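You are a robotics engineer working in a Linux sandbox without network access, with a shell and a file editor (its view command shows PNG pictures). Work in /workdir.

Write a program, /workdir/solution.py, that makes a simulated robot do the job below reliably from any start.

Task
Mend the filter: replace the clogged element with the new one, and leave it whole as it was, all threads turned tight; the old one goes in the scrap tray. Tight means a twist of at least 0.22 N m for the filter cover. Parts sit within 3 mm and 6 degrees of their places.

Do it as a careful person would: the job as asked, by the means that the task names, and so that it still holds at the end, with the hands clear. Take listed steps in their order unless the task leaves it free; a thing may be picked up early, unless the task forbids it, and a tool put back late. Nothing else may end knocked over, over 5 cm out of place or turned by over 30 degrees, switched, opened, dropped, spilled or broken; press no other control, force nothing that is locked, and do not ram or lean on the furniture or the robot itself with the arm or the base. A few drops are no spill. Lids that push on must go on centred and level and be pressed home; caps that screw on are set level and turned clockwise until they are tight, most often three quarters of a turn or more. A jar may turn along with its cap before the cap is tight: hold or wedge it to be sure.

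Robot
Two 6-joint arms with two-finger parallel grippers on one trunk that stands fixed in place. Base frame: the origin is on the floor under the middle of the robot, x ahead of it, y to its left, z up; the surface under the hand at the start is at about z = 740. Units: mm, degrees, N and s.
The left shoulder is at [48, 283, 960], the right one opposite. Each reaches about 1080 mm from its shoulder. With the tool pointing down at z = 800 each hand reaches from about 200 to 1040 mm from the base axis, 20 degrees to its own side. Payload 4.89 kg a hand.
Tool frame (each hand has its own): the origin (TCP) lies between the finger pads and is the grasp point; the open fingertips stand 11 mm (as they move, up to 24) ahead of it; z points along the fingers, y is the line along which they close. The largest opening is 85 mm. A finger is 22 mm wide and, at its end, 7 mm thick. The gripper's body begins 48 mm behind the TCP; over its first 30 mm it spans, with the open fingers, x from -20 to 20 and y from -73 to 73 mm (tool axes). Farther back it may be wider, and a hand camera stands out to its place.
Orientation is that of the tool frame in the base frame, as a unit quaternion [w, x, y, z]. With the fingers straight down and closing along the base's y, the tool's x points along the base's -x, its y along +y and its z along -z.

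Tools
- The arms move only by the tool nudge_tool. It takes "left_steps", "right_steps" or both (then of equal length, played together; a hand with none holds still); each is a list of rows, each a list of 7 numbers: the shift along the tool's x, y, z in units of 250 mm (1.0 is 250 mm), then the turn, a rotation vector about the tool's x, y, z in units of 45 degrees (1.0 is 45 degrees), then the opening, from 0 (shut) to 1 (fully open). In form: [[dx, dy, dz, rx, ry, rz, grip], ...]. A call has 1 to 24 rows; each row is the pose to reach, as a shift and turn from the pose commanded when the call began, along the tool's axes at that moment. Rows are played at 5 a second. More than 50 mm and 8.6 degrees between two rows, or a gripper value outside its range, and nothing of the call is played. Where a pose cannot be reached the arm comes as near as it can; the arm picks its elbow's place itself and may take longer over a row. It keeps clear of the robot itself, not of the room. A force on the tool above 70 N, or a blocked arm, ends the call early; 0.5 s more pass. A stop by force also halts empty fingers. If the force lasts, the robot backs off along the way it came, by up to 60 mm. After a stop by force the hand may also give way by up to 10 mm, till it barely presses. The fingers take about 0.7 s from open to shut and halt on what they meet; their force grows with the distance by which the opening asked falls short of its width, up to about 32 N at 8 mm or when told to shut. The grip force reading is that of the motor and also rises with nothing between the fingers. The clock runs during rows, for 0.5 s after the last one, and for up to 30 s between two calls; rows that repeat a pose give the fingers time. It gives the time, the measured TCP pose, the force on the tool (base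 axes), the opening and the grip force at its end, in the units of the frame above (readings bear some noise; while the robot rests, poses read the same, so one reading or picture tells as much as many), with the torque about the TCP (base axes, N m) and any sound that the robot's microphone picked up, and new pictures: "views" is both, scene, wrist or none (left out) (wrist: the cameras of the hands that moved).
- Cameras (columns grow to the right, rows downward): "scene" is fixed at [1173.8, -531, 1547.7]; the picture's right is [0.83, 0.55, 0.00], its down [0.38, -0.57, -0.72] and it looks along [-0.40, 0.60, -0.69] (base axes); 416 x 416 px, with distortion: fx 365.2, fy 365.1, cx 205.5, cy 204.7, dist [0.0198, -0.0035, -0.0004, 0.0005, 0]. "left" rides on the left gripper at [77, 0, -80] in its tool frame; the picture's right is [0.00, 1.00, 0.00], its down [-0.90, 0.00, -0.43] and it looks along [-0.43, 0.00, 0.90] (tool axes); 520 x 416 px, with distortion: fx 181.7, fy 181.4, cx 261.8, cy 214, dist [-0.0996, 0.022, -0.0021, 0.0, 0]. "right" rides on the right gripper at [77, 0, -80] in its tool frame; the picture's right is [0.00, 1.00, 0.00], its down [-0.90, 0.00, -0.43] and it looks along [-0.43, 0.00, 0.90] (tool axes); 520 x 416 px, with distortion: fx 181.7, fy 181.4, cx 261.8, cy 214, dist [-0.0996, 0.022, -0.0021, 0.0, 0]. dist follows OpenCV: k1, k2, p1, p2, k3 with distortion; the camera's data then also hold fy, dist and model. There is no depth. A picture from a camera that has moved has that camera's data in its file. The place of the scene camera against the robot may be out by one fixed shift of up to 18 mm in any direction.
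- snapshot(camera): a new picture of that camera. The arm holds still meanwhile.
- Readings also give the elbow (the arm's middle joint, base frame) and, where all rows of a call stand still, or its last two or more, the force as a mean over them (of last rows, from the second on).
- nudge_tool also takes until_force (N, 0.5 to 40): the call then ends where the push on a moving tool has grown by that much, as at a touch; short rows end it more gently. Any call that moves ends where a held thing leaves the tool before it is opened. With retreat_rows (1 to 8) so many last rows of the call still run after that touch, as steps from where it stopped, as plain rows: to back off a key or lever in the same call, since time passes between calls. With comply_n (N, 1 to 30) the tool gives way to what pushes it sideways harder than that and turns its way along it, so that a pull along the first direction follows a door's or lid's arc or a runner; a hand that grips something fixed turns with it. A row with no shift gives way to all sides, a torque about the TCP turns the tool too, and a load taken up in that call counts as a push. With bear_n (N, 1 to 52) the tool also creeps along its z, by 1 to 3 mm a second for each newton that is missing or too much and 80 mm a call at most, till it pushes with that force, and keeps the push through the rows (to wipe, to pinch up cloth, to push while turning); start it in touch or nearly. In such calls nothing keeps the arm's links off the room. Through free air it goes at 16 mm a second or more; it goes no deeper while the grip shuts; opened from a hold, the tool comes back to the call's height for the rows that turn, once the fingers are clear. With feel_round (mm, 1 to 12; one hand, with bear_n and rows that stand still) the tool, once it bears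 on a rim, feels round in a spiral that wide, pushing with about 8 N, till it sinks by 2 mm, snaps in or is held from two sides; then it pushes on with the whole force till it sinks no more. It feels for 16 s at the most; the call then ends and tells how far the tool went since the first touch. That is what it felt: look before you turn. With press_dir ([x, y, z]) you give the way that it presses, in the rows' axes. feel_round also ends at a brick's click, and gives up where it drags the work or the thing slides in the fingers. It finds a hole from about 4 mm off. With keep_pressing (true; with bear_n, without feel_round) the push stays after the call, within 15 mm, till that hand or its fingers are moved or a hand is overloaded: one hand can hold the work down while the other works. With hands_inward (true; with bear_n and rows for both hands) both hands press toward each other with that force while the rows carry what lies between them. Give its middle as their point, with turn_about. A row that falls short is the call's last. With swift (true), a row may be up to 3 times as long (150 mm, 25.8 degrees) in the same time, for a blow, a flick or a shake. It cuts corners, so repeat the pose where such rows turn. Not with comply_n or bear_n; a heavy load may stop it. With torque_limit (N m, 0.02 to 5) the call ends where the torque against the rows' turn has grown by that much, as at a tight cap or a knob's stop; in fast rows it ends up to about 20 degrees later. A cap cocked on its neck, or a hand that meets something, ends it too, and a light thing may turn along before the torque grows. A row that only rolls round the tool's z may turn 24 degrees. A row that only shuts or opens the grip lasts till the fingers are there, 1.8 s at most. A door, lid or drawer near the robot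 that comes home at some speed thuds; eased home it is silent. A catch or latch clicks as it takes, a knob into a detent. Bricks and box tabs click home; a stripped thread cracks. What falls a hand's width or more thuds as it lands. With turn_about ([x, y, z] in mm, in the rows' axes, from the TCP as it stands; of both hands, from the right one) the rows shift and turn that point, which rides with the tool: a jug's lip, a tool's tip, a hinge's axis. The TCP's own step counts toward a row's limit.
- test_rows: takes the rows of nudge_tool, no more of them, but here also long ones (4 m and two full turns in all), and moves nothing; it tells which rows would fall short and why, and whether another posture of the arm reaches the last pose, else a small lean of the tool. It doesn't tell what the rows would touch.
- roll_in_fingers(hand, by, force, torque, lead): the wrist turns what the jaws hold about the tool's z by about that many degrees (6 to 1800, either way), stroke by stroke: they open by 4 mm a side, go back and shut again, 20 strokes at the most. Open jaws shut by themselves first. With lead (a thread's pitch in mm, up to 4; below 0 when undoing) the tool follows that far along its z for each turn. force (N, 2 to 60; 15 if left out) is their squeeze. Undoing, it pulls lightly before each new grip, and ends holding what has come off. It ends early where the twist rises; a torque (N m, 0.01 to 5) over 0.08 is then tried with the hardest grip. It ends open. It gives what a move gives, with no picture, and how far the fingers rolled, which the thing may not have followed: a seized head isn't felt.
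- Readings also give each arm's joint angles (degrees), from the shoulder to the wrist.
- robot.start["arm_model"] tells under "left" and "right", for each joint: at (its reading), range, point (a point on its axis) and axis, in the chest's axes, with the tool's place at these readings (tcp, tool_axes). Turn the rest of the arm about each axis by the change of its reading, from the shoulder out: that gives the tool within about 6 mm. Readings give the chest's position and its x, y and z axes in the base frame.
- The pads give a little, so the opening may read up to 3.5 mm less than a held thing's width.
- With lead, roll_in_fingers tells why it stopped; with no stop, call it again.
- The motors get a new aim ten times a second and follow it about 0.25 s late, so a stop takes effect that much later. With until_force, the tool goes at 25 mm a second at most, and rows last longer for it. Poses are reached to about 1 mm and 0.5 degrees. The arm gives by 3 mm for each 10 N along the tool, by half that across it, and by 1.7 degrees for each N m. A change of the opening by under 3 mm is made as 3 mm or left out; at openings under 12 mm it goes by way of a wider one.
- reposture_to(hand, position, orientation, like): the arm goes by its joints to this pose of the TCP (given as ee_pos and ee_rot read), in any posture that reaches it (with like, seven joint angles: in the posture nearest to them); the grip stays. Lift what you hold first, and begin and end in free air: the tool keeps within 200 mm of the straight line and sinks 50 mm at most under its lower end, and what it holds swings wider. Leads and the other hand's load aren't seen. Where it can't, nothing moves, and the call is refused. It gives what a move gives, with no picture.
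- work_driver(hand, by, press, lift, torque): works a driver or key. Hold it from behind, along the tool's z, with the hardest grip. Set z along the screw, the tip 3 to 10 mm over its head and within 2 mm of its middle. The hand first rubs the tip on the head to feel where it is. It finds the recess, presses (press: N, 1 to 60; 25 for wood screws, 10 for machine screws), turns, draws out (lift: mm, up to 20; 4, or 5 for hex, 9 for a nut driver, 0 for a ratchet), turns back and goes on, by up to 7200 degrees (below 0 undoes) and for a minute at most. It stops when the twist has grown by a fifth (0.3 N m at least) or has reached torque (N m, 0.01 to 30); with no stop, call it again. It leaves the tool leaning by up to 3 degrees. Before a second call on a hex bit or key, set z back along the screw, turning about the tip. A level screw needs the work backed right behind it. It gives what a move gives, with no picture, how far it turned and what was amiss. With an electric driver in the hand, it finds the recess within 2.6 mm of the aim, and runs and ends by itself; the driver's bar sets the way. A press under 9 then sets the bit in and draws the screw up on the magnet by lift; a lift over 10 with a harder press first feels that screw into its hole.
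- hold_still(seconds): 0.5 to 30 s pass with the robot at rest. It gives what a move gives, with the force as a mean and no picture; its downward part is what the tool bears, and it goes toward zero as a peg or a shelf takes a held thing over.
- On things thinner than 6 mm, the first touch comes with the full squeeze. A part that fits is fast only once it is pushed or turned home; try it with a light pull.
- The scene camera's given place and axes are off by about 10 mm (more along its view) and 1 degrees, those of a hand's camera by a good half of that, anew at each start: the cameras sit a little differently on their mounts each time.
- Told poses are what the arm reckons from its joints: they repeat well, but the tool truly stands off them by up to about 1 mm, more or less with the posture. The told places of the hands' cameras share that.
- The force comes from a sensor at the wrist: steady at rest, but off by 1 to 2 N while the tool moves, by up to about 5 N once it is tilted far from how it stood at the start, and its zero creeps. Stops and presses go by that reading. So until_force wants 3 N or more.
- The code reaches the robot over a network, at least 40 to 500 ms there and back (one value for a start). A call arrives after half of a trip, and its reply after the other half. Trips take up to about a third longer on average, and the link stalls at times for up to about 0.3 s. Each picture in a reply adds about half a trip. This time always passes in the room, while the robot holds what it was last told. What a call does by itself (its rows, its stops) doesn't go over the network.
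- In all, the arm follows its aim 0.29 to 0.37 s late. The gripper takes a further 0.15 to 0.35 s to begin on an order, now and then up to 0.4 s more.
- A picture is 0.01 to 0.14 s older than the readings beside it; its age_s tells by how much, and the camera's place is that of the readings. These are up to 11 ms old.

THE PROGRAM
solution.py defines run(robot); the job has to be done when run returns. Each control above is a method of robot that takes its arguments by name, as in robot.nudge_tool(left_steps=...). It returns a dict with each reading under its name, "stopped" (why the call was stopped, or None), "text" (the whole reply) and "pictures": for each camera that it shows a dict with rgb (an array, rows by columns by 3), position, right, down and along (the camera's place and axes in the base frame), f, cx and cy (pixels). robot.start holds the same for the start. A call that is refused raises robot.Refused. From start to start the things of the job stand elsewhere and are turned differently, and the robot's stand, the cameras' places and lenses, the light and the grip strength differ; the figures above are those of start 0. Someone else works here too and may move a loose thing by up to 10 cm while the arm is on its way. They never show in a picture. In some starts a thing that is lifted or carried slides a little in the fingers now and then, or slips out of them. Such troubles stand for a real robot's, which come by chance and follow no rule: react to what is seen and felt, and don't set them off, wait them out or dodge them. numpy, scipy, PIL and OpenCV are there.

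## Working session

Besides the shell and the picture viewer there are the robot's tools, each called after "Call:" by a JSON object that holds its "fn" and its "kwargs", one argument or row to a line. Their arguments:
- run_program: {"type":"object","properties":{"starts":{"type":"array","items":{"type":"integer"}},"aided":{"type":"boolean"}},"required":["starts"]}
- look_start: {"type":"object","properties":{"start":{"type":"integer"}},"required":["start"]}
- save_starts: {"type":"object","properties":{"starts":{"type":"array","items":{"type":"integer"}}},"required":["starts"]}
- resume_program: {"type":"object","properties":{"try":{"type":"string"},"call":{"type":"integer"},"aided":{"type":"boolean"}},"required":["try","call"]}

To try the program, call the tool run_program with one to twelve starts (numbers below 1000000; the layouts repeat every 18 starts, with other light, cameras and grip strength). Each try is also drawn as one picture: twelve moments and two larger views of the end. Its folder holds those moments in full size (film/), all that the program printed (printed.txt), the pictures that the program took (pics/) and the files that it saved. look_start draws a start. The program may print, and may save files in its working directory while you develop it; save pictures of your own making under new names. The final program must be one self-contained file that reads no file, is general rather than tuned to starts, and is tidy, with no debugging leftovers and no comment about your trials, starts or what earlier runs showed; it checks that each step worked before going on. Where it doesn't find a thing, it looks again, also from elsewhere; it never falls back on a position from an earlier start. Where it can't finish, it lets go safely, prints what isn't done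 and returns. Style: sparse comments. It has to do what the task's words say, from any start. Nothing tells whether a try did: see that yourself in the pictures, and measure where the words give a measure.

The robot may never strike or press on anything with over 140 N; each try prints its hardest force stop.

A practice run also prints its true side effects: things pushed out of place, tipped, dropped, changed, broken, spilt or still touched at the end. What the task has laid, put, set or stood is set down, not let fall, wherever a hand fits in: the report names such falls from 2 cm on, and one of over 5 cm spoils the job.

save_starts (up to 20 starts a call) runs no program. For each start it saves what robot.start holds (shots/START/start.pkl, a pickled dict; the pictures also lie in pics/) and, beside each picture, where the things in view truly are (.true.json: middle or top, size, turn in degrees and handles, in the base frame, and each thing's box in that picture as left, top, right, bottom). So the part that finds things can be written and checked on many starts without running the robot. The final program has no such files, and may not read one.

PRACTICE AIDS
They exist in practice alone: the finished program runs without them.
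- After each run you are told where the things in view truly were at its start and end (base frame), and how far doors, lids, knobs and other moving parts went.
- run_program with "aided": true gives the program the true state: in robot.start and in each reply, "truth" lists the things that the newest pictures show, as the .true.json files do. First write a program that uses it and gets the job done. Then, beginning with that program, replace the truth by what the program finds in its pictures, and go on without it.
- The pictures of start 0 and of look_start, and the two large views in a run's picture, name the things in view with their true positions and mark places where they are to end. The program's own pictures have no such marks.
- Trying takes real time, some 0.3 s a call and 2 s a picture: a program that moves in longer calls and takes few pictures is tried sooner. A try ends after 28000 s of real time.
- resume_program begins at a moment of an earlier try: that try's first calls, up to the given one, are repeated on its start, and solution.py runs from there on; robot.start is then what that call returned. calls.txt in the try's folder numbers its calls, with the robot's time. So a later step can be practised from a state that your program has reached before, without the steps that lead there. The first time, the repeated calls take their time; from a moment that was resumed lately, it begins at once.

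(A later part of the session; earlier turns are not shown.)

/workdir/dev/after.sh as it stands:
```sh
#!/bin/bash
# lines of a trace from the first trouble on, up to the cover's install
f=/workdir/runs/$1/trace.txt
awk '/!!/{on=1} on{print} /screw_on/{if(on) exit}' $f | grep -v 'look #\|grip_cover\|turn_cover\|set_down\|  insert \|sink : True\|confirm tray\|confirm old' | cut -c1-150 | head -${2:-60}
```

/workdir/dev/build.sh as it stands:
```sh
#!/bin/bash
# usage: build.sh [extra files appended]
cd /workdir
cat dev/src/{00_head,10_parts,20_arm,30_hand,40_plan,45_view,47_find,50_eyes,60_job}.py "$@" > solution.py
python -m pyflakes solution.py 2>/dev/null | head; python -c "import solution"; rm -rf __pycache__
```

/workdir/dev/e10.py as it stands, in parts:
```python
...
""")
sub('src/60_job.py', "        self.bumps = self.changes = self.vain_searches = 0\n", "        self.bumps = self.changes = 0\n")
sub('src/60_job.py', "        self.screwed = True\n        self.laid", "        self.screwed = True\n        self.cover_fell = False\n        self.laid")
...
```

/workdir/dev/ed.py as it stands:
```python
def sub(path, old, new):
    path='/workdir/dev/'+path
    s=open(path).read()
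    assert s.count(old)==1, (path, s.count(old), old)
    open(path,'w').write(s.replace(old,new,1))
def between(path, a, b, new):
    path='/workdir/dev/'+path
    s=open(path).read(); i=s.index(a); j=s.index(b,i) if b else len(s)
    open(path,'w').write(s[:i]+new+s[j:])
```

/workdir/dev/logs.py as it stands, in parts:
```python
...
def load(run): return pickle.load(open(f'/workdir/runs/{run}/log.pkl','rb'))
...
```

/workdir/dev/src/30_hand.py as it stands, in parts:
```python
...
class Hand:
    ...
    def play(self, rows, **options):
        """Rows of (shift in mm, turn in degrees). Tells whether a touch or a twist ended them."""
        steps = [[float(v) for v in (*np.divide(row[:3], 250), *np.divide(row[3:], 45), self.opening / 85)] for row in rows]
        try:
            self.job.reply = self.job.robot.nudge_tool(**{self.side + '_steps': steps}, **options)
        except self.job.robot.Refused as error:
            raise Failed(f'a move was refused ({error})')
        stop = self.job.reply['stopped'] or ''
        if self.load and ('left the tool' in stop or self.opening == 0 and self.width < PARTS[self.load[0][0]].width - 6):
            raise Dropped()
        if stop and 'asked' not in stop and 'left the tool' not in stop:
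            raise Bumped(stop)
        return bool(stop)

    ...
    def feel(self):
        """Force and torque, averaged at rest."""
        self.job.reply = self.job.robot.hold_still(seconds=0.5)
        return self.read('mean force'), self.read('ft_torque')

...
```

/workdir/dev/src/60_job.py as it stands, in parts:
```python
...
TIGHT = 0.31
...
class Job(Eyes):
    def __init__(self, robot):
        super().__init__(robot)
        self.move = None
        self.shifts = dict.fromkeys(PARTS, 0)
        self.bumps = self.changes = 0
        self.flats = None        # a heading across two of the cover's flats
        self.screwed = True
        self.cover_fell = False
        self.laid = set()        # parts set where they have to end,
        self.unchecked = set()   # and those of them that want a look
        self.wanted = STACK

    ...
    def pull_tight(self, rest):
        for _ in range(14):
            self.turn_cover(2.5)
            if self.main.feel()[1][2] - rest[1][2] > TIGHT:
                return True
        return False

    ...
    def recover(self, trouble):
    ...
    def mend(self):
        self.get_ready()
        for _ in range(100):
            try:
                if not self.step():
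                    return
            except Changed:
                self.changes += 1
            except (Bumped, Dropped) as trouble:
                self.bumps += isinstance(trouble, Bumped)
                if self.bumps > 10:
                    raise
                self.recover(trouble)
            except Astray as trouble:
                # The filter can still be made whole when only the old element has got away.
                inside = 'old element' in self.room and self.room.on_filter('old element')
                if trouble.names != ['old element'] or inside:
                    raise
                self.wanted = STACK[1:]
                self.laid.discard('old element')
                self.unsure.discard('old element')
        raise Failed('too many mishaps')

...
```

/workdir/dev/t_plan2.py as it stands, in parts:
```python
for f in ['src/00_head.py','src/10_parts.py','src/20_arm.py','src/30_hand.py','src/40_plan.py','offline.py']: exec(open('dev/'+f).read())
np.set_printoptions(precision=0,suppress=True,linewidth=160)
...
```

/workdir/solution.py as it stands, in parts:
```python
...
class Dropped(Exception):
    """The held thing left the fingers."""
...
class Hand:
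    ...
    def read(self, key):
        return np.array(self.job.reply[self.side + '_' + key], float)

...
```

Call:
{"fn": "run_program", "kwargs": {
  "starts": [122,139,140,123,135,143,144,145,146,147,148,149],
  "aided": true
}}

```text
start 122: the program ran to its end; ended at 886 s after 404 calls; force stops 0; side effects: none; picture: runs/047_start122/film.png
truly, at the start (base frame, mm): new element middle [934.0, 174.0, 780.0], turned 160.0 degrees; filter cover middle [870.0, 60.0, 848.0], turned 90.0 degrees; scrap tray top [860.0, -190.0, 744.0], turned 92.0 degrees; leaflet middle [612.0, 113.0, 873.0], turned 74.0 degrees; scrap tray middle [860.0, -190.0, 756.0], turned 92.0 degrees; wipes carton middle [530.0, 530.0, 795.0], turned 84.0 degrees
truly, at the end (base frame, mm): filter cover middle [870.0, 60.0, 848.0], turned 94.0 degrees; clogged element middle [860.0, -193.0, 763.0], turned 3.0 degrees; scrap tray top [860.0, -190.0, 744.0], turned 92.0 degrees
pics 50 cpu 62 [' Dropped  [847.8 -12.7 956.4  13.6  10.2]']

start 139: the program ran to its end; ended at 1073 s after 437 calls; force stops 0; side effects: none; picture: runs/047_start139/film.png
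truly, at the start (base frame, mm): new element middle [904.0, 234.0, 780.0], turned -88.0 degrees; filter cover middle [870.0, 60.0, 848.0], turned 90.0 degrees; scrap tray top [860.0, -190.0, 744.0], turned 92.0 degrees; leaflet middle [602.0, 60.0, 873.0], turned 89.0 degrees
truly, at the end (base frame, mm): filter cover middle [870.0, 60.0, 848.0], turned 23.0 degrees; clogged element middle [860.0, -188.0, 784.0], turned 39.0 degrees; scrap tray top [860.0, -190.0, 744.0], turned 92.0 degrees; wipes carton middle [530.0, 530.0, 795.0], turned 84.0 degrees
pics 54 cpu 58 [' Bumped something under the cover [780.1 209.9 816.4  -6.2  ', ' Dropped  [866.9  60.2 908.9   7.5   9.9]']

start 140: the program ran to its end; ended at 948 s after 417 calls; force stops 0; side effects: none; picture: runs/047_start140/film.png
truly, at the start (base frame, mm): new element middle [934.0, 174.0, 780.0], turned 160.0 degrees; filter cover middle [870.0, 60.0, 848.0], turned 90.0 degrees; scrap tray top [860.0, -190.0, 744.0], turned 92.0 degrees; leaflet middle [612.0, 113.0, 873.0], turned 74.0 degrees; wipes carton middle [530.0, 530.0, 795.0], turned 84.0 degrees
truly, at the end (base frame, mm): filter cover middle [870.0, 60.0, 848.0], turned 91.0 degrees; clogged element middle [856.0, -190.0, 784.0], turned 90.0 degrees; scrap tray top [860.0, -190.0, 744.0], turned 92.0 degrees; wipes carton middle [530.0, 530.0, 795.0], turned 84.0 degrees
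pics 53 cpu 57 [' Bumped the left hand met something [923.  269.8 833.1 -28.4', ' Changed  [ 869.8   59.8  876.  -135.1   -0. ]']

start 123: the program ran to its end; ended at 773 s after 381 calls; force stops 0; side effects: none; picture: runs/047_start123/film.png
truly, at the start (base frame, mm): new element middle [906.0, -53.0, 780.0], turned 119.0 degrees; filter cover middle [770.0, -40.0, 848.0], turned 90.0 degrees; scrap tray top [760.0, -290.0, 744.0], turned 92.0 degrees; leaflet middle [502.0, -90.0, 873.0], turned 103.0 degrees; scrap tray middle [760.0, -290.0, 756.0], turned 92.0 degrees; wipes carton middle [430.0, 430.0, 795.0], turned 84.0 degrees
truly, at the end (base frame, mm): new element middle [770.0, -39.0, 806.0], turned 124.0 degrees; filter cover middle [770.0, -40.0, 848.0], turned 98.0 degrees; clogged element middle [757.0, -290.0, 784.0], turned 87.0 degrees; scrap tray top [760.0, -290.0, 744.0], turned 92.0 degrees
pics 45 cpu 43 []

start 135: the program ran to its end; ended at 882 s after 420 calls; force stops 0; side effects: none; picture: runs/047_start135/film.png
truly, at the start (base frame, mm): new element middle [804.0, 163.0, 780.0], turned 162.0 degrees; filter cover middle [820.0, -40.0, 848.0], turned 90.0 degrees; scrap tray top [810.0, -290.0, 744.0], turned 92.0 degrees; leaflet middle [567.0, -87.0, 873.0], turned 80.0 degrees; wipes carton middle [480.0, 430.0, 795.0], turned 84.0 degrees; scrap tray middle [810.0, -290.0, 756.0], turned 92.0 degrees
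truly, at the end (base frame, mm): new element middle [820.0, -40.0, 806.0], turned 160.0 degrees; filter cover middle [820.0, -40.0, 848.0], turned 10.0 degrees; clogged element middle [810.0, -286.0, 784.0], turned 89.0 degrees; scrap tray top [810.0, -290.0, 744.0], turned 92.0 degrees; wipes carton middle [480.0, 430.0, 795.0], turned 84.0 degrees
pics 45 cpu 78 []

start 143: the program ran to its end; ended at 730 s after 368 calls; force stops 0; side effects: none; picture: runs/047_start143/film.png
truly, at the start (base frame, mm): new element middle [812.0, 352.0, 780.0], turned -100.0 degrees; filter cover middle [870.0, 110.0, 848.0], turned 90.0 degrees; scrap tray top [860.0, -140.0, 744.0], turned 92.0 degrees; leaflet middle [641.0, 171.0, 873.0], turned 90.0 degrees
truly, at the end (base frame, mm): filter cover middle [870.0, 110.0, 848.0], turned 99.0 degrees; clogged element middle [856.0, -139.0, 784.0], turned 91.0 degrees; scrap tray top [860.0, -140.0, 744.0], turned 92.0 degrees; wipes carton middle [530.0, 580.0, 795.0], turned 84.0 degrees
pics 42 cpu 35 []

start 144: the program ran to its end; ended at 781 s after 369 calls; force stops 0; side effects: none; picture: runs/047_start144/film.png
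truly, at the start (base frame, mm): new element middle [900.0, 211.0, 780.0], turned 64.0 degrees; filter cover middle [870.0, 60.0, 848.0], turned 90.0 degrees; scrap tray top [860.0, -190.0, 744.0], turned 92.0 degrees; wipes carton middle [530.0, 530.0, 795.0], turned 84.0 degrees; leaflet middle [639.0, 26.0, 873.0], turned 87.0 degrees; scrap tray middle [860.0, -190.0, 756.0], turned 92.0 degrees
truly, at the end (base frame, mm): filter cover middle [870.0, 60.0, 848.0], turned 97.0 degrees; clogged element middle [860.0, -189.0, 784.0], turned 90.0 degrees; scrap tray top [860.0, -190.0, 744.0], turned 92.0 degrees; wipes carton middle [530.0, 530.0, 795.0], turned 84.0 degrees
pics 42 cpu 56 []

start 145: the program ran to its end; ended at 715 s after 387 calls; force stops 0; side effects: none; picture: runs/047_start145/film.png
truly, at the start (base frame, mm): new element middle [697.0, 156.0, 780.0], turned 52.0 degrees; filter cover middle [770.0, 10.0, 848.0], turned 90.0 degrees; scrap tray top [760.0, -240.0, 744.0], turned 92.0 degrees; scrap tray middle [760.0, -240.0, 756.0], turned 92.0 degrees; leaflet middle [496.0, -90.0, 873.0], turned 98.0 degrees; wipes carton middle [430.0, 480.0, 795.0], turned 84.0 degrees
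truly, at the end (base frame, mm): filter cover middle [770.0, 10.0, 848.0], turned 100.0 degrees; clogged element middle [760.0, -240.0, 784.0], turned 92.0 degrees; scrap tray top [760.0, -240.0, 744.0], turned 92.0 degrees
pics 42 cpu 37 []

start 146: the program ran to its end; ended at 757 s after 377 calls; force stops 0; side effects: none; picture: runs/047_start146/film.png
truly, at the start (base frame, mm): new element middle [842.0, 217.0, 780.0], turned 123.0 degrees; filter cover middle [820.0, 60.0, 848.0], turned 90.0 degrees; scrap tray top [810.0, -190.0, 744.0], turned 92.0 degrees; leaflet middle [599.0, -69.0, 873.0], turned 95.0 degrees; scrap tray middle [810.0, -190.0, 756.0], turned 92.0 degrees; wipes carton middle [480.0, 530.0, 795.0], turned 84.0 degrees
truly, at the end (base frame, mm): filter cover middle [820.0, 60.0, 848.0], turned 11.0 degrees; clogged element middle [810.0, -190.0, 784.0], turned 90.0 degrees; scrap tray top [810.0, -190.0, 744.0], turned 92.0 degrees; wipes carton middle [480.0, 530.0, 795.0], turned 84.0 degrees
pics 42 cpu 33 []

start 147: the program ran to its end; ended at 825 s after 403 calls; force stops 0; side effects: none; picture: runs/047_start147/film.png
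truly, at the start (base frame, mm): new element middle [1000.0, 140.0, 780.0], turned -19.0 degrees; filter cover middle [870.0, 60.0, 848.0], turned 90.0 degrees; scrap tray top [860.0, -190.0, 744.0], turned 92.0 degrees; leaflet middle [622.0, 156.0, 873.0], turned 104.0 degrees
truly, at the end (base frame, mm): filter cover middle [870.0, 60.0, 848.0], turned 99.0 degrees; clogged element middle [856.0, -189.0, 784.0], turned 91.0 degrees; scrap tray top [860.0, -190.0, 744.0], turned 92.0 degrees; wipes carton middle [530.0, 530.0, 795.0], turned 84.0 degrees
pics 45 cpu 63 []

start 148: the program ran to its end; ended at 841 s after 387 calls; force stops 0; side effects: none; picture: runs/047_start148/film.png
truly, at the start (base frame, mm): new element middle [933.0, 159.0, 780.0], turned 162.0 degrees; filter cover middle [770.0, 60.0, 848.0], turned 90.0 degrees; scrap tray top [760.0, -190.0, 744.0], turned 92.0 degrees; leaflet middle [532.0, 41.0, 873.0], turned 85.0 degrees; scrap tray middle [760.0, -190.0, 756.0], turned 92.0 degrees
truly, at the end (base frame, mm): filter cover middle [770.0, 60.0, 848.0], turned 100.0 degrees; clogged element middle [760.0, -185.0, 784.0], turned 89.0 degrees; scrap tray top [760.0, -190.0, 744.0], turned 92.0 degrees
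pics 45 cpu 40 []

start 149: the program ran to its end; ended at 749 s after 378 calls; force stops 0; side effects: none; picture: runs/047_start149/film.png
truly, at the start (base frame, mm): new element middle [720.0, 142.0, 780.0], turned -91.0 degrees; filter cover middle [820.0, 60.0, 848.0], turned 90.0 degrees; scrap tray top [810.0, -190.0, 744.0], turned 92.0 degrees; leaflet middle [539.0, -16.0, 873.0], turned 98.0 degrees; wipes carton middle [480.0, 530.0, 795.0], turned 84.0 degrees; scrap tray middle [810.0, -190.0, 756.0], turned 92.0 degrees
truly, at the end (base frame, mm): filter cover middle [820.0, 60.0, 848.0], turned 11.0 degrees; clogged element middle [807.0, -190.0, 784.0], turned 89.0 degrees; scrap tray top [810.0, -190.0, 744.0], turned 92.0 degrees; wipes carton middle [480.0, 530.0, 795.0], turned 84.0 degrees
pics 42 cpu 39 []
```

```bash
cd /workdir; for s in 122 139 140; do echo == $s; grep -B8 -m1 '!!' runs/047_start$s/trace.txt | cut -c1-150; dev/after.sh 047_start$s 42; done; grep -h pull_tight -A15 runs/047_*/trace.txt | grep twist
```

```text
== 122
  331   look #19 left [931.3 300.5 816.8   0.9  -0.1]
  331     confirm valve: valve: [930.9 301.4 753. ] t0 off [0.9 0.4 0. ] true t0 q 0.99 0.39 rider 0.51
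  331 scrap old element
  331   take old element right pick [869.   59.2 848.2  22.5  10. ] place [ 856.7 -182.8  826.3    7.3   10. ] tilt 0.0 cost 98
  356     look #20 right [870.   59.  909.8  22.2  10.2]
  356       confirm old element: old element: [870.9  60.3 806. ] t0 off [ 0.9  0.3 -0. ] true t0 q 0.82 0.13
  368       look #21 right [868.5  59.5 848.4  22.4  10. ]
  368       note_grip old element: held [ 4.9 -0.2 42.2] pitch -10.0 w 39.8 true [ 5.8 -0.3 42. ] t0
  385   !! Dropped  [847.8 -12.7 956.4  13.6  10.2]
  385   !! Dropped  [847.8 -12.7 956.4  13.6  10.2]
  385 recover 
  385   let_go 
  392 search ['old element']
  392   spot old element: [843.3 -63.8 759.5] t90 h77 off [ 0.3 -1.8 -3.5] true t96 0.88 0.92
  392   examine old element
  404     spot old element: [840.8 -66.8 759.5] t90 h79 off [-2.2 -4.8 -3.5] true t96 0.73 0.91
  404     spot old element: [843.5 -64.  759.5] t90 h77 off [ 0.5 -2.  -3.5] true t96 0.83 0.98
  424     old element: [843.6 -62.5 763.3] t81 h78 off [ 0.6 -0.5  0.3] true t96
  424 scrap old element
  424   take old element right pick [844.5 -58.3 775.7  78.5   0. ] place [ 858.7 -176.4  775.    93.1   -8.6] tilt 90.0 cost 103
  443       note_grip old element: held [ 3.9 -0.2 12.7] pitch -81.3 w 38.2 true [ 7.5  0.1 13. ] t96
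  474 check 
  484 install new element
  484   take new element left pick [934.  174.4 820.8  -7.2   0. ] place [871.2  60.2 846.8 -15.2   0. ] tilt 0.0 cost 20
  512       confirm new element: new element: [935.  174.7 780.1] t0 off [1.  0.7 0.1] true t0 q 0.80 0.80
  523       note_grip new element: held [ 0.5  0.5 40.6] pitch -0.1 w 40.2 true [ 1.5 -0.2 40.7] t0
  535       check_grip : held [ 0.5  0.5 40.6] pitch -0.1 w 40.2 true [ 0.9  0.1 41. ] t0
  573 check 
  584     confirm new element: new element: [871.4  60.2 806.4] t0 off [1.4 0.2 0.4] true t0 q 0.61 0.15
  584 install valve
  584   take valve left pick [930.9 301.4 773.1 -14.    0. ] place [871.3  60.2 871.1 -15.2   0. ] tilt 0.0 cost 2
  598       confirm valve: valve: [931.2 301.1 753. ] t0 off [1.2 0.1 0. ] true t0 q 0.99 0.38 rider 0.48
  607       note_grip valve: held [ 0.3  0.4 20.4] pitch -0.1 w 32.0 true [ 1.4  0.  20.4] t0
  624       check_grip : held [ 0.3  0.4 20.4] pitch -0.1 w 32.0 true [ 1.2 -0.1 20.2] t0
  648 check 
  658     confirm valve: valve: [871.   61.  851.9] t0 off [ 1.  -0.   0.9] true t0 q 0.96 0.39 rider 0.56
  658 install cover
  658   take cover left pick [841.8 240.9 796.4  -3.3   0. ] place [871.2  60.2 873.4 -15.2   0. ] tilt 0.0 cost 2
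  674       confirm cover: cover: [841.6 240.6 777.1] t0 off [0.6 0.6 0.1] true t0 q 0.90 0.97
  683       note_grip cover: held [ 0.3  0.5 19.4] pitch -0.0 w 60.1 true [ 0.8 -0.2 19.5] t0
  704       check_grip : held [ 0.3  0.5 19.4] pitch -0.0 w 59.7 true [ 0.5 -0.2 20.7] t0
  724   screw_on 
== 139
  267     turn_cover : -270 False f [ 0.  -0.1 -0.2] T 0.01
  274 bring_near cover
  274   take cover left pick [869.7  59.5 873.3 -15.3   0. ] place [779.7 209.5 796.4  -6.    0. ] tilt 0.0 cost 95
  285     look #14 left [869.1  60.  939.1 -15.4   0. ]
  285       confirm cover: cover: [869.   59.5 854. ] t0 off [-1.  -0.5 -0. ] true t0 q 0.70 0.91
  299       look #15 left [868.8  59.7 873.9 -14.9   0.1]
  299       note_grip cover: held [-0.3 -0.9 19.9] pitch -0.1 w 60.0 true [-1.1  0.5 19.9] t0
  304   set_down  left pick [869.7  59.5 873.3 -15.3   0. ] place [779.7 209.5 796.4  -6.    0. ] tilt 0.0 cost 95
  326     !! Bumped something under the cover [780.1 209.9 816.4  -6.2   0.2]
  326     !! Bumped something under the cover [780.1 209.9 816.4  -6.2   0.2]
  326 recover something under the cover
  326   put_aside 
  335 examine cover
  345   spot cover: [778.8 210.7 777.1] t0 off [-1.2  0.7  0.1] true t0 0.85 0.89
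  345   spot cover: [779.4 210.9 777.1] t0 off [-0.6  0.9  0.1] true t0 0.85 0.89
  368   cover: [780.1 210.2 777.1] t0 off [0.1 0.2 0.1] true t0
  368 bring_near valve
  368   take valve left pick [869.7  59.5 871.1 -30.3   0. ] place [749.7  -0.5 773.1 -51.8   0. ] tilt 0.0 cost 122
  386       confirm valve: valve: [870.3  59.3 851. ] t0 off [ 0.3 -0.7  0. ] true t0 q 0.97 0.40 rider 0.46
  396       note_grip valve: held [-0.1 -0.7 20.4] pitch -0.0 w 32.0 true [ 0.5 -0.1 20.4] t0
  424     confirm valve: valve: [749.4  -1.6 753. ] t0 off [ 0.4 -0.6  0. ] true t0 q 0.97 0.40 rider 0.51
  424 scrap old element
  424   take old element right pick [867.3  59.2 848.2   7.4  10. ] place [ 857.2 -187.1  826.3  -23.1   10. ] tilt 0.0 cost 122
  469       note_grip old element: held [ 5.2  0.3 41.7] pitch -10.1 w 39.7 true [ 5.  -0.2 41.8] t0
  474     !! Dropped  [866.9  60.2 908.9   7.5   9.9]
  474 recover 
  474   let_go 
  482 search ['old element']
  482   spot old element: [869.7  59.5 806. ] t0 off [-0.3 -0.5  0. ] true t0 0.70 0.17
  482   examine old element
  501     spot old element none 
  501     spot old element: [869.7  59.5 806. ] t0 off [-0.3 -0.5  0. ] true t0 0.42 0.12
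  535     old element: [869.4  59.8 806.6] t0 off [-0.6 -0.2  0.6] true t0
  535 scrap old element
  535   take old element right pick [867.6  58.4 848.2  37.5  10. ] place [ 857.3 -187.2  825.7  -23.1   10. ] tilt 0.0 cost 121
  578       note_grip old element: held [ 5.7  0.3 41.6] pitch -10.3 w 38.7 true [ 5.1 -0.5 42.4] t0
  614 check 
  626 install new element
  626   take new element left pick [903.  234.4 820.8  -3.5   0. ] place [869.7  59.5 846.8 -15.3   0. ] tilt 0.0 cost 11
  652       confirm new element: new element: [903.2 234.2 780.1] t0 off [-0.8  0.2  0.1] true t0 q 0.81 0.80
  667       note_grip new element: held [ 0.1 -0.5 40.9] pitch 0.2 w 39.2 true [-0.7 -0.1 41. ] t0
  683       check_grip : held [ 0.1 -0.5 40.9] pitch 0.2 w 39.2 true [ 0.1 -0.4 41.1] t0
  735 check 
  744     confirm new element: new element: [869.4  59.7 806.5] t0 off [-0.6 -0.3  0.5] true t0 q 0.71 0.15
  744 install valve
  744   take valve left pick [749.4  -1.6 773.1 -81.9   0. ] place [869.6  59.6 871.1 -45.3   0. ] tilt 0.0 cost 33
  756       confirm valve: valve: [749.1  -1.5 753. ] t0 off [ 0.1 -0.5  0. ] true t0 q 0.98 0.39 rider 0.48
  770       note_grip valve: held [ 0.6 -0.6 19.9] pitch -0.2 w 32.0 true [ 1.1 -0.3 19.9] t0
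  785       check_grip : held [ 0.6 -0.6 19.9] pitch -0.2 w 31.7 true [ 2.2  0.4 19.7] t0
  811 check 
  825     confirm valve: valve: [869.   60.4 852.4] t0 off [ 0.  -0.6  1.4] true t0 q 0.98 0.38 rider 0.50
== 140
  493       sink : True at [869.6  60.2 899.7 -15.5  -0.7] f [ 0.5  0.4 -0.9]
  508       sink : True at [869.8  60.3 857.1 -15.1  -0.3] f [ 0.2  0.7 -0.3]
  515 check 
  518   look #28 left [870.2  60.7 876.8 -15.5  -0. ]
  523   look #29 left [ 869.8   60.5  875.8 -135.     0.1]
  523     confirm new element: new element: [870.   60.2 806. ] t0 off [-0.   0.2 -0. ] true t0 q 0.46 0.14
  523 install valve
  523   take valve left pick [929.2 300.7 773.1 -14.    0. ] place [869.9  60.3 871.1 -15.3   0. ] tilt 0.0 cost 2
  536     !! Bumped the left hand met something [923.  269.8 833.1 -28.4   0.1]
  536     !! Bumped the left hand met something [923.  269.8 833.1 -28.4   0.1]
  536 recover the left hand met something
  536   let_go 
  539 check 
  551   !! Changed  [ 869.8   59.8  876.  -135.1   -0. ]
  554 search ['cover']
  554   spot cover: [900.6 218.3 777.1] t0 off [-1.4  1.3  0.1] true t0 0.83 0.76
  554   examine cover
  567     spot cover: [902.4 218.  777.1] t0 off [0.4 1.  0.1] true t0 0.82 0.86
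  567     spot cover: [900.8 217.2 777.1] t0 off [-1.2  0.2  0.1] true t0 0.83 0.87
  588     cover: [901.7 216.7 777.1] t0 off [-0.3 -0.3  0.1] true t0
  588 check 
  606     confirm new element: new element: [869.8  60.1 806. ] t0 off [-0.2  0.1  0. ] true t0 q 0.50 0.14
  606 check 
  635 install valve
  635   take valve left pick [929.2 300.7 773.1 -74.    0. ] place [869.8  60.3 871.1 -45.3   0. ] tilt 0.0 cost 36
  662       confirm valve: valve: [929.6 300.3 753. ] t0 off [0.6 0.3 0. ] true t0 q 0.97 0.37 rider 0.53
  671       note_grip valve: held [ 0.1  0.4 19.8] pitch 0.1 w 32.0 true [-0.  -0.4 19.8] t0
  689       check_grip : held [ 0.1  0.4 19.8] pitch 0.1 w 31.7 true [-0.  -0.5 19.7] t1
  714 check 
  725     confirm valve: valve: [869.6  59.6 851.4] t0 off [0.6 0.6 0.4] true t0 q 0.97 0.37 rider 0.51
  725 install cover
  725   take cover left pick [901.7 216.7 796.4  10.3   0. ] place [869.8  60.4 873.4 -15.3   0. ] tilt 0.0 cost 44
  740       confirm cover: cover: [901.5 217.  777.1] t0 off [-0.5  0.   0.1] true t0 q 0.86 0.96
  754       note_grip cover: held [-0.3  0.3 19.5] pitch -0.1 w 60.2 true [-0.7 -0.7 19.6] t0
  774       check_grip : held [-0.3  0.3 19.5] pitch -0.1 w 59.2 true [ 0.2  0.3 20. ] t0
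  795   screw_on 
  828       True twist 0.33
  730       True twist 0.36
  841       True twist 0.32
 1017       True twist 0.34
  897       True twist 0.32
  684       True twist 0.36
  734       True twist 0.36
  673       True twist 0.32
  713       True twist 0.32
  779       True twist 0.34
  790       True twist 0.32
  704       True twist 0.36
```

```bash
cd /workdir; dev/build.sh; awk 'length>150{print FILENAME": "FNR": "length}' solution.py; wc -l solution.py; grep -n "print\|open(\|truth\|pickle\|TODO" solution.py; python - <<'EOF'
import ast,re
s=open('/workdir/solution.py').read(); t=ast.parse(s)
for n in ast.walk(t):
    if isinstance(n,(ast.FunctionDef,ast.ClassDef)) and not n.name.startswith('__') and len(re.findall(r'\b'+n.name+r'\b',s))<2: print('unused',n.name)
for n in t.body:
    if isinstance(n,ast.Assign):
        for x in ast.walk(n.targets[0]):
            if isinstance(x,ast.Name) and len(re.findall(r'\b'+x.id+r'\b',s))<2: print('unused',x.id)
EOF
cp solution.py dev/clean_v2.py
```

```text
1898 solution.py
230:    leaflet=Thing([Prism([(0, 0), (193, 0), (134, 265)], -210, 210, 'print')]),
786:    'print': ((-0.14, 0.27, 0.65), (0.06, 0.06, 0.3)),
913:        gains = np.where(known[:, None] >= LOOK['print'], np.minimum(fits - fits.max(1, keepdims=True) + 2, 0),
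1003:        telling = (self.known < LOOK['print']) & (look != self.known)
1898:        print(f'Not done ({why}). Not in place: the ' + ', the '.join(missing) + '.')
unused run
```

```bash
cd /workdir/dev; cat > e12.py <<'EOF'
from ed import *
sub('src/30_hand.py', "            raise Dropped()\n", "            raise Dropped(f'the {self.load[0][0]} slipped out of the fingers')\n")
sub('src/60_job.py', """            if self.main.feel()[1][2] - rest[1][2] > TIGHT:
""", """            self.twist = self.main.feel()[1][2] - rest[1][2]
            if self.twist > TIGHT:
""")
sub('src/60_job.py', "        self.screwed = True\n        self.cover_fell = False\n", "        self.screwed, self.twist = True, 0.0\n        self.cover_fell = False\n")
sub('src/60_job.py', """                    raise
                self.recover(trouble)
""", """                    raise
                print(f'Recovering: {trouble}.')
                self.recover(trouble)
""")
sub('src/60_job.py', """', the '.join(missing) + '.')
""", """', the '.join(missing) + '.')
    else:
        print(f'Done. The cover is tight at {job.twist:.2f} N m.')
""")
EOF
python e12.py; cd ..; dev/build.sh; tail -50 solution.py; cp solution.py dev/clean_v2.py
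```

```text
                self.install(name)
            else:
                return False
        return True

    def mend(self):
        self.get_ready()
        for _ in range(100):
            try:
                if not self.step():
                    return
            except Changed:
                self.changes += 1
            except (Bumped, Dropped) as trouble:
                self.bumps += isinstance(trouble, Bumped)
                if self.bumps > 10:
                    raise
                print(f'Recovering: {trouble}.')
                self.recover(trouble)
            except Astray as trouble:
                # The filter can still be made whole when only the old element has got away.
                inside = 'old element' in self.room and self.room.on_filter('old element')
                if trouble.names != ['old element'] or inside:
                    raise
                self.wanted = STACK[1:]
                self.laid.discard('old element')
                self.unsure.discard('old element')
        raise Failed('too many mishaps')

    def withdraw(self):
        for hand in (self.active, self.other(self.active)):
            with contextlib.suppress(Bumped, Failed):
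                hand.go(hand.home)


def run(robot):
    job, why = Job(robot), 'the old element has got away'
    try:
        job.mend()
    except Exception as trouble:
        why = trouble
        if job.active.opening == 0:
            with contextlib.suppress(Bumped, Failed):
                job.recover(trouble)
    job.withdraw()
    missing = [name for name in STACK if name not in job.laid]
    if missing:
        print(f'Not done ({why}). Not in place: the ' + ', the '.join(missing) + '.')
    else:
        print(f'Done. The cover is tight at {job.twist:.2f} N m.')
```

Call:
{"fn": "run_program", "kwargs": {
  "starts": [200,201,202,203,204,205,206,207,208,209,210,211]
}}

```text
start 200: the program ran to its end; ended at 792 s after 383 calls; force stops 0; side effects: none; picture: runs/048_start200/film.png
truly, at the start (base frame, mm): new element middle [842.0, 217.0, 780.0], turned 123.0 degrees; filter cover middle [820.0, 60.0, 848.0], turned 90.0 degrees; scrap tray top [810.0, -190.0, 744.0], turned 92.0 degrees; leaflet middle [599.0, -70.0, 873.0], turned 95.0 degrees; wipes carton middle [480.0, 530.0, 795.0], turned 84.0 degrees; scrap tray middle [810.0, -190.0, 756.0], turned 92.0 degrees
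truly, at the end (base frame, mm): filter cover middle [820.0, 60.0, 848.0], turned 5.0 degrees; clogged element middle [812.0, -190.0, 784.0], turned 93.0 degrees; scrap tray top [810.0, -190.0, 744.0], turned 92.0 degrees; wipes carton middle [480.0, 530.0, 795.0], turned 84.0 degrees
Done. The cover is tight at 0.39 N m.

start 201: the program ran to its end; ended at 797 s after 388 calls; force stops 0; side effects: none; picture: runs/048_start201/film.png
truly, at the start (base frame, mm): new element middle [1000.0, 140.0, 780.0], turned -19.0 degrees; filter cover middle [870.0, 60.0, 848.0], turned 90.0 degrees; scrap tray top [860.0, -190.0, 744.0], turned 92.0 degrees; leaflet middle [622.0, 156.0, 873.0], turned 104.0 degrees; wipes carton middle [530.0, 530.0, 795.0], turned 84.0 degrees
truly, at the end (base frame, mm): filter cover middle [870.0, 60.0, 848.0], turned 98.0 degrees; clogged element middle [855.0, -189.0, 784.0], turned 90.0 degrees; scrap tray top [860.0, -190.0, 744.0], turned 92.0 degrees; wipes carton middle [530.0, 530.0, 795.0], turned 84.0 degrees
Done. The cover is tight at 0.37 N m.

start 202: the program ran to its end; ended at 755 s after 387 calls; force stops 0; side effects: none; picture: runs/048_start202/film.png
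truly, at the start (base frame, mm): new element middle [933.0, 160.0, 780.0], turned 162.0 degrees; filter cover middle [770.0, 60.0, 848.0], turned 90.0 degrees; scrap tray top [760.0, -190.0, 744.0], turned 92.0 degrees; scrap tray middle [760.0, -190.0, 756.0], turned 92.0 degrees; leaflet middle [532.0, 42.0, 873.0], turned 85.0 degrees
truly, at the end (base frame, mm): filter cover middle [770.0, 60.0, 848.0], turned 100.0 degrees; clogged element middle [760.0, -190.0, 784.0], turned 88.0 degrees; scrap tray top [760.0, -190.0, 744.0], turned 92.0 degrees; wipes carton middle [430.0, 530.0, 795.0], turned 84.0 degrees
Done. The cover is tight at 0.31 N m.

start 203: the program ran to its end; ended at 803 s after 373 calls; force stops 0; side effects: none; picture: runs/048_start203/film.png
truly, at the start (base frame, mm): new element middle [720.0, 142.0, 780.0], turned -91.0 degrees; filter cover middle [820.0, 60.0, 848.0], turned 90.0 degrees; scrap tray top [810.0, -190.0, 744.0], turned 92.0 degrees; wipes carton middle [480.0, 530.0, 795.0], turned 84.0 degrees; leaflet middle [539.0, -16.0, 873.0], turned 98.0 degrees
truly, at the end (base frame, mm): filter cover middle [820.0, 60.0, 848.0], turned 99.0 degrees; clogged element middle [810.0, -189.0, 784.0], turned 89.0 degrees; scrap tray top [810.0, -190.0, 744.0], turned 92.0 degrees; wipes carton middle [480.0, 530.0, 795.0], turned 84.0 degrees
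Done. The cover is tight at 0.34 N m.

start 204: the program ran to its end; ended at 738 s after 381 calls; force stops 0; side effects: none; picture: runs/048_start204/film.png
truly, at the start (base frame, mm): new element middle [666.0, 224.0, 780.0], turned -142.0 degrees; filter cover middle [770.0, 60.0, 848.0], turned 90.0 degrees; scrap tray top [760.0, -190.0, 744.0], turned 92.0 degrees; leaflet middle [477.0, 13.0, 873.0], turned 91.0 degrees; scrap tray middle [760.0, -190.0, 756.0], turned 92.0 degrees
truly, at the end (base frame, mm): filter cover middle [770.0, 60.0, 848.0], turned 11.0 degrees; clogged element middle [758.0, -190.0, 784.0], turned 88.0 degrees; scrap tray top [760.0, -190.0, 744.0], turned 92.0 degrees
Done. The cover is tight at 0.32 N m.

start 205: the program ran to its end; ended at 877 s after 392 calls; force stops 0; side effects: none; picture: runs/048_start205/film.png
truly, at the start (base frame, mm): new element middle [896.0, 22.0, 780.0], turned -92.0 degrees; filter cover middle [820.0, -90.0, 848.0], turned 90.0 degrees; scrap tray top [810.0, -340.0, 744.0], turned 92.0 degrees; scrap tray middle [810.0, -340.0, 756.0], turned 92.0 degrees; wipes carton middle [480.0, 380.0, 795.0], turned 84.0 degrees; leaflet middle [551.0, -158.0, 873.0], turned 81.0 degrees
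truly, at the end (base frame, mm): new element middle [820.0, -90.0, 806.0], turned -82.0 degrees; filter cover middle [820.0, -90.0, 848.0], turned 98.0 degrees; clogged element middle [806.0, -340.0, 784.0], turned 87.0 degrees; scrap tray top [810.0, -340.0, 744.0], turned 92.0 degrees; wipes carton middle [480.0, 380.0, 795.0], turned 84.0 degrees; leaflet middle [551.0, -158.0, 873.0], turned 81.0 degrees
Done. The cover is tight at 0.35 N m.

start 206: the program ran to its end; ended at 801 s after 363 calls; force stops 0; side effects: none; picture: runs/048_start206/film.png
truly, at the start (base frame, mm): new element middle [768.0, 177.0, 780.0], turned -173.0 degrees; filter cover middle [770.0, 60.0, 848.0], turned 90.0 degrees; scrap tray top [760.0, -190.0, 744.0], turned 92.0 degrees; leaflet middle [489.0, 46.0, 873.0], turned 87.0 degrees; scrap tray middle [760.0, -190.0, 756.0], turned 92.0 degrees; wipes carton middle [430.0, 530.0, 795.0], turned 84.0 degrees
truly, at the end (base frame, mm): filter cover middle [770.0, 60.0, 848.0], turned 99.0 degrees; clogged element middle [756.0, -190.0, 784.0], turned 88.0 degrees; scrap tray top [760.0, -190.0, 744.0], turned 92.0 degrees
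Done. The cover is tight at 0.33 N m.

start 207: the program ran to its end; ended at 1143 s after 494 calls; force stops 0; side effects: none; picture: runs/048_start207/film.png
truly, at the start (base frame, mm): new element middle [804.0, 163.0, 780.0], turned 162.0 degrees; filter cover middle [820.0, -40.0, 848.0], turned 90.0 degrees; scrap tray top [810.0, -290.0, 744.0], turned 92.0 degrees; leaflet middle [567.0, -87.0, 873.0], turned 80.0 degrees; wipes carton middle [480.0, 430.0, 795.0], turned 84.0 degrees; scrap tray middle [810.0, -290.0, 756.0], turned 92.0 degrees
truly, at the end (base frame, mm): new element middle [819.0, -40.0, 806.0], turned 153.0 degrees; filter cover middle [820.0, -40.0, 848.0], turned 8.0 degrees; clogged element middle [810.0, -290.0, 784.0], turned 87.0 degrees; scrap tray top [810.0, -290.0, 744.0], turned 92.0 degrees; wipes carton middle [480.0, 430.0, 795.0], turned 84.0 degrees
Recovering: the new element slipped out of the fingers.
Recovering: the new element slipped out of the fingers.
Done. The cover is tight at 0.33 N m.

start 208: the program ran to its end; ended at 929 s after 447 calls; force stops 0; side effects: none; picture: runs/048_start208/film.png
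truly, at the start (base frame, mm): new element middle [998.0, 264.0, 780.0], turned 110.0 degrees; filter cover middle [820.0, 60.0, 848.0], turned 90.0 degrees; scrap tray top [810.0, -190.0, 744.0], turned 92.0 degrees; wipes carton middle [480.0, 530.0, 795.0], turned 84.0 degrees; leaflet middle [582.0, 72.0, 873.0], turned 101.0 degrees
truly, at the end (base frame, mm): filter cover middle [820.0, 60.0, 848.0], turned 111.0 degrees; clogged element middle [806.0, -190.0, 784.0], turned 89.0 degrees; scrap tray top [810.0, -190.0, 744.0], turned 92.0 degrees; wipes carton middle [480.0, 530.0, 795.0], turned 84.0 degrees
Done. The cover is tight at 0.33 N m.

start 209: the program ran to its end; ended at 828 s after 385 calls; force stops 0; side effects: none; picture: runs/048_start209/film.png
truly, at the start (base frame, mm): new element middle [833.0, 176.0, 780.0], turned 69.0 degrees; filter cover middle [820.0, 60.0, 848.0], turned 90.0 degrees; scrap tray top [810.0, -190.0, 744.0], turned 92.0 degrees; leaflet middle [538.0, 114.0, 873.0], turned 84.0 degrees; wipes carton middle [480.0, 530.0, 795.0], turned 84.0 degrees
truly, at the end (base frame, mm): filter cover middle [820.0, 60.0, 848.0], turned 16.0 degrees; clogged element middle [809.0, -190.0, 784.0], turned 89.0 degrees; scrap tray top [810.0, -190.0, 744.0], turned 92.0 degrees
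Done. The cover is tight at 0.36 N m.

start 210: the program ran to its end; ended at 934 s after 432 calls; force stops 0; side effects: none; picture: runs/048_start210/film.png
truly, at the start (base frame, mm): new element middle [736.0, 169.0, 780.0], turned -80.0 degrees; filter cover middle [770.0, 10.0, 848.0], turned 90.0 degrees; scrap tray top [760.0, -240.0, 744.0], turned 92.0 degrees; leaflet middle [504.0, 68.0, 873.0], turned 80.0 degrees; scrap tray middle [760.0, -240.0, 756.0], turned 92.0 degrees; wipes carton middle [430.0, 480.0, 795.0], turned 84.0 degrees
truly, at the end (base frame, mm): filter cover middle [770.0, 10.0, 848.0], turned 16.0 degrees; clogged element middle [760.0, -239.0, 784.0], turned 89.0 degrees; scrap tray top [760.0, -240.0, 744.0], turned 92.0 degrees; wipes carton middle [430.0, 480.0, 795.0], turned 84.0 degrees
Recovering: the new element slipped out of the fingers.
Done. The cover is tight at 0.35 N m.

start 211: the program ran to its end; ended at 809 s after 364 calls; force stops 0; side effects: none; picture: runs/048_start211/film.png
truly, at the start (base frame, mm): new element middle [903.0, 235.0, 780.0], turned -88.0 degrees; filter cover middle [870.0, 60.0, 848.0], turned 90.0 degrees; scrap tray top [860.0, -190.0, 744.0], turned 92.0 degrees; leaflet middle [602.0, 60.0, 873.0], turned 89.0 degrees; wipes carton middle [530.0, 530.0, 795.0], turned 84.0 degrees; scrap tray middle [860.0, -190.0, 756.0], turned 92.0 degrees
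truly, at the end (base frame, mm): filter cover middle [870.0, 60.0, 848.0], turned 98.0 degrees; clogged element middle [859.0, -184.0, 784.0], turned 90.0 degrees; scrap tray top [860.0, -190.0, 744.0], turned 92.0 degrees
Done. The cover is tight at 0.35 N m.
```

```bash
cd /workdir; ls runs/048_start207 runs/048_start207/film; ls runs/048_start207/pics | tail -14; cat runs/048_start207/pics/$(ls runs/048_start207/pics | grep json | tail -1) | head -c 900
```

```text
runs/048_start207:
calls.txt
film
film.png
pics
printed.txt
solution.py

runs/048_start207/film:
00_0s.png
01_42s.png
02_84s.png
03_125s.png
04_176s.png
05_246s.png
06_348s.png
07_500s.png
08_721s.png
09_847s.png
10_1000s.png
11_1143s.png
448_right.json
448_right.png
455_right.json
455_right.png
461_right.json
461_right.png
536_right.json
536_right.png
540_right.json
540_right.png
544_right.json
544_right.png
547_right.json
547_right.png
{"position": [732.6, -290.6, 933.8], "right": [0.0073, 1.0, -0.003], "down": [0.9017, -0.0053, 0.4325], "along": [0.4324, -0.0059, -0.9016], "f": 181.7, "cx": 261.8, "cy": 214.0, "fy": 181.4, "dist": [-0.0996, 0.022, -0.0021, 0.0, 0], "model": "radial", "age_s": 0.034}
```

View /workdir/runs/048_start207/film.png

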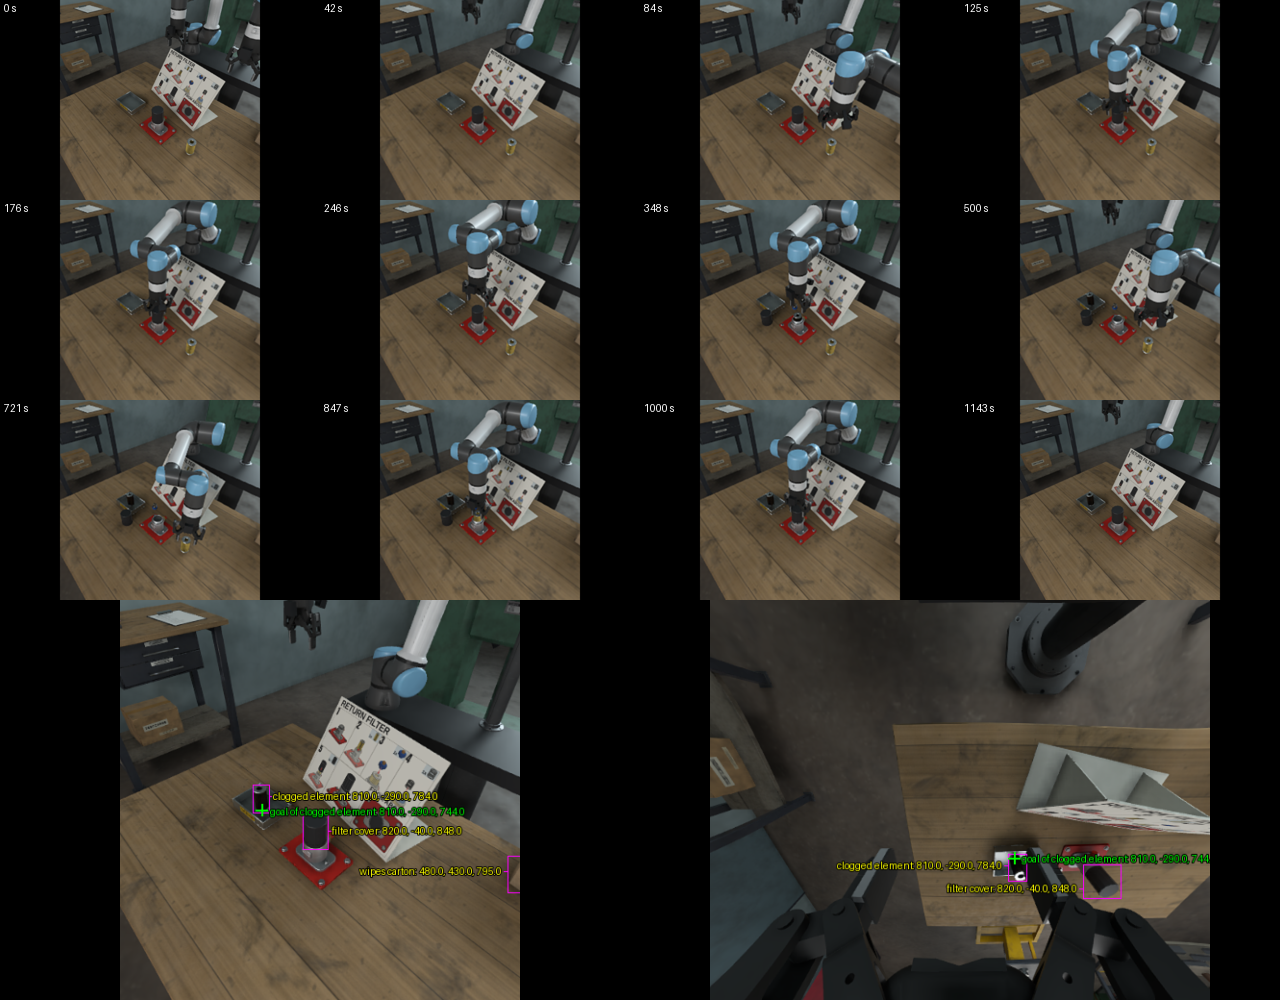

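```bash
cd /workdir; cat > dev/verify.py <<'EOF'
import sys, glob, cv2, numpy as np
tiles=[]
for d in sorted(glob.glob(f'/workdir/runs/{sys.argv[1]}_start*')):
    pics=sorted((p for p in glob.glob(d+'/pics/*.png') if 'scene' not in p), key=lambda p:int(p.split('/')[-1].split('_')[0]))
    a=cv2.resize(cv2.imread(pics[-8])[150:310,180:340],(260,260),interpolation=cv2.INTER_CUBIC)
    b=cv2.imread(sorted(glob.glob(d+'/film/*.png'))[-1]); h=b.shape[0]
    b=cv2.resize(b[int(.25*h):int(.85*h),int(.2*h):int(.8*h)],(260,260),interpolation=cv2.INTER_CUBIC)
    t=np.hstack([a,b]); cv2.putText(t,d.split('start')[1],(4,18),0,0.6,(255,255,255),2); tiles.append(t)
while len(tiles)%3: tiles.append(0*tiles[0])
cv2.imwrite(f'/workdir/pics/verify_{sys.argv[1]}.png',np.vstack([np.hstack(tiles[i:i+3]) for i in range(0,len(tiles),3)]))
EOF
python dev/verify.py 048
```

```text
(no output)
```

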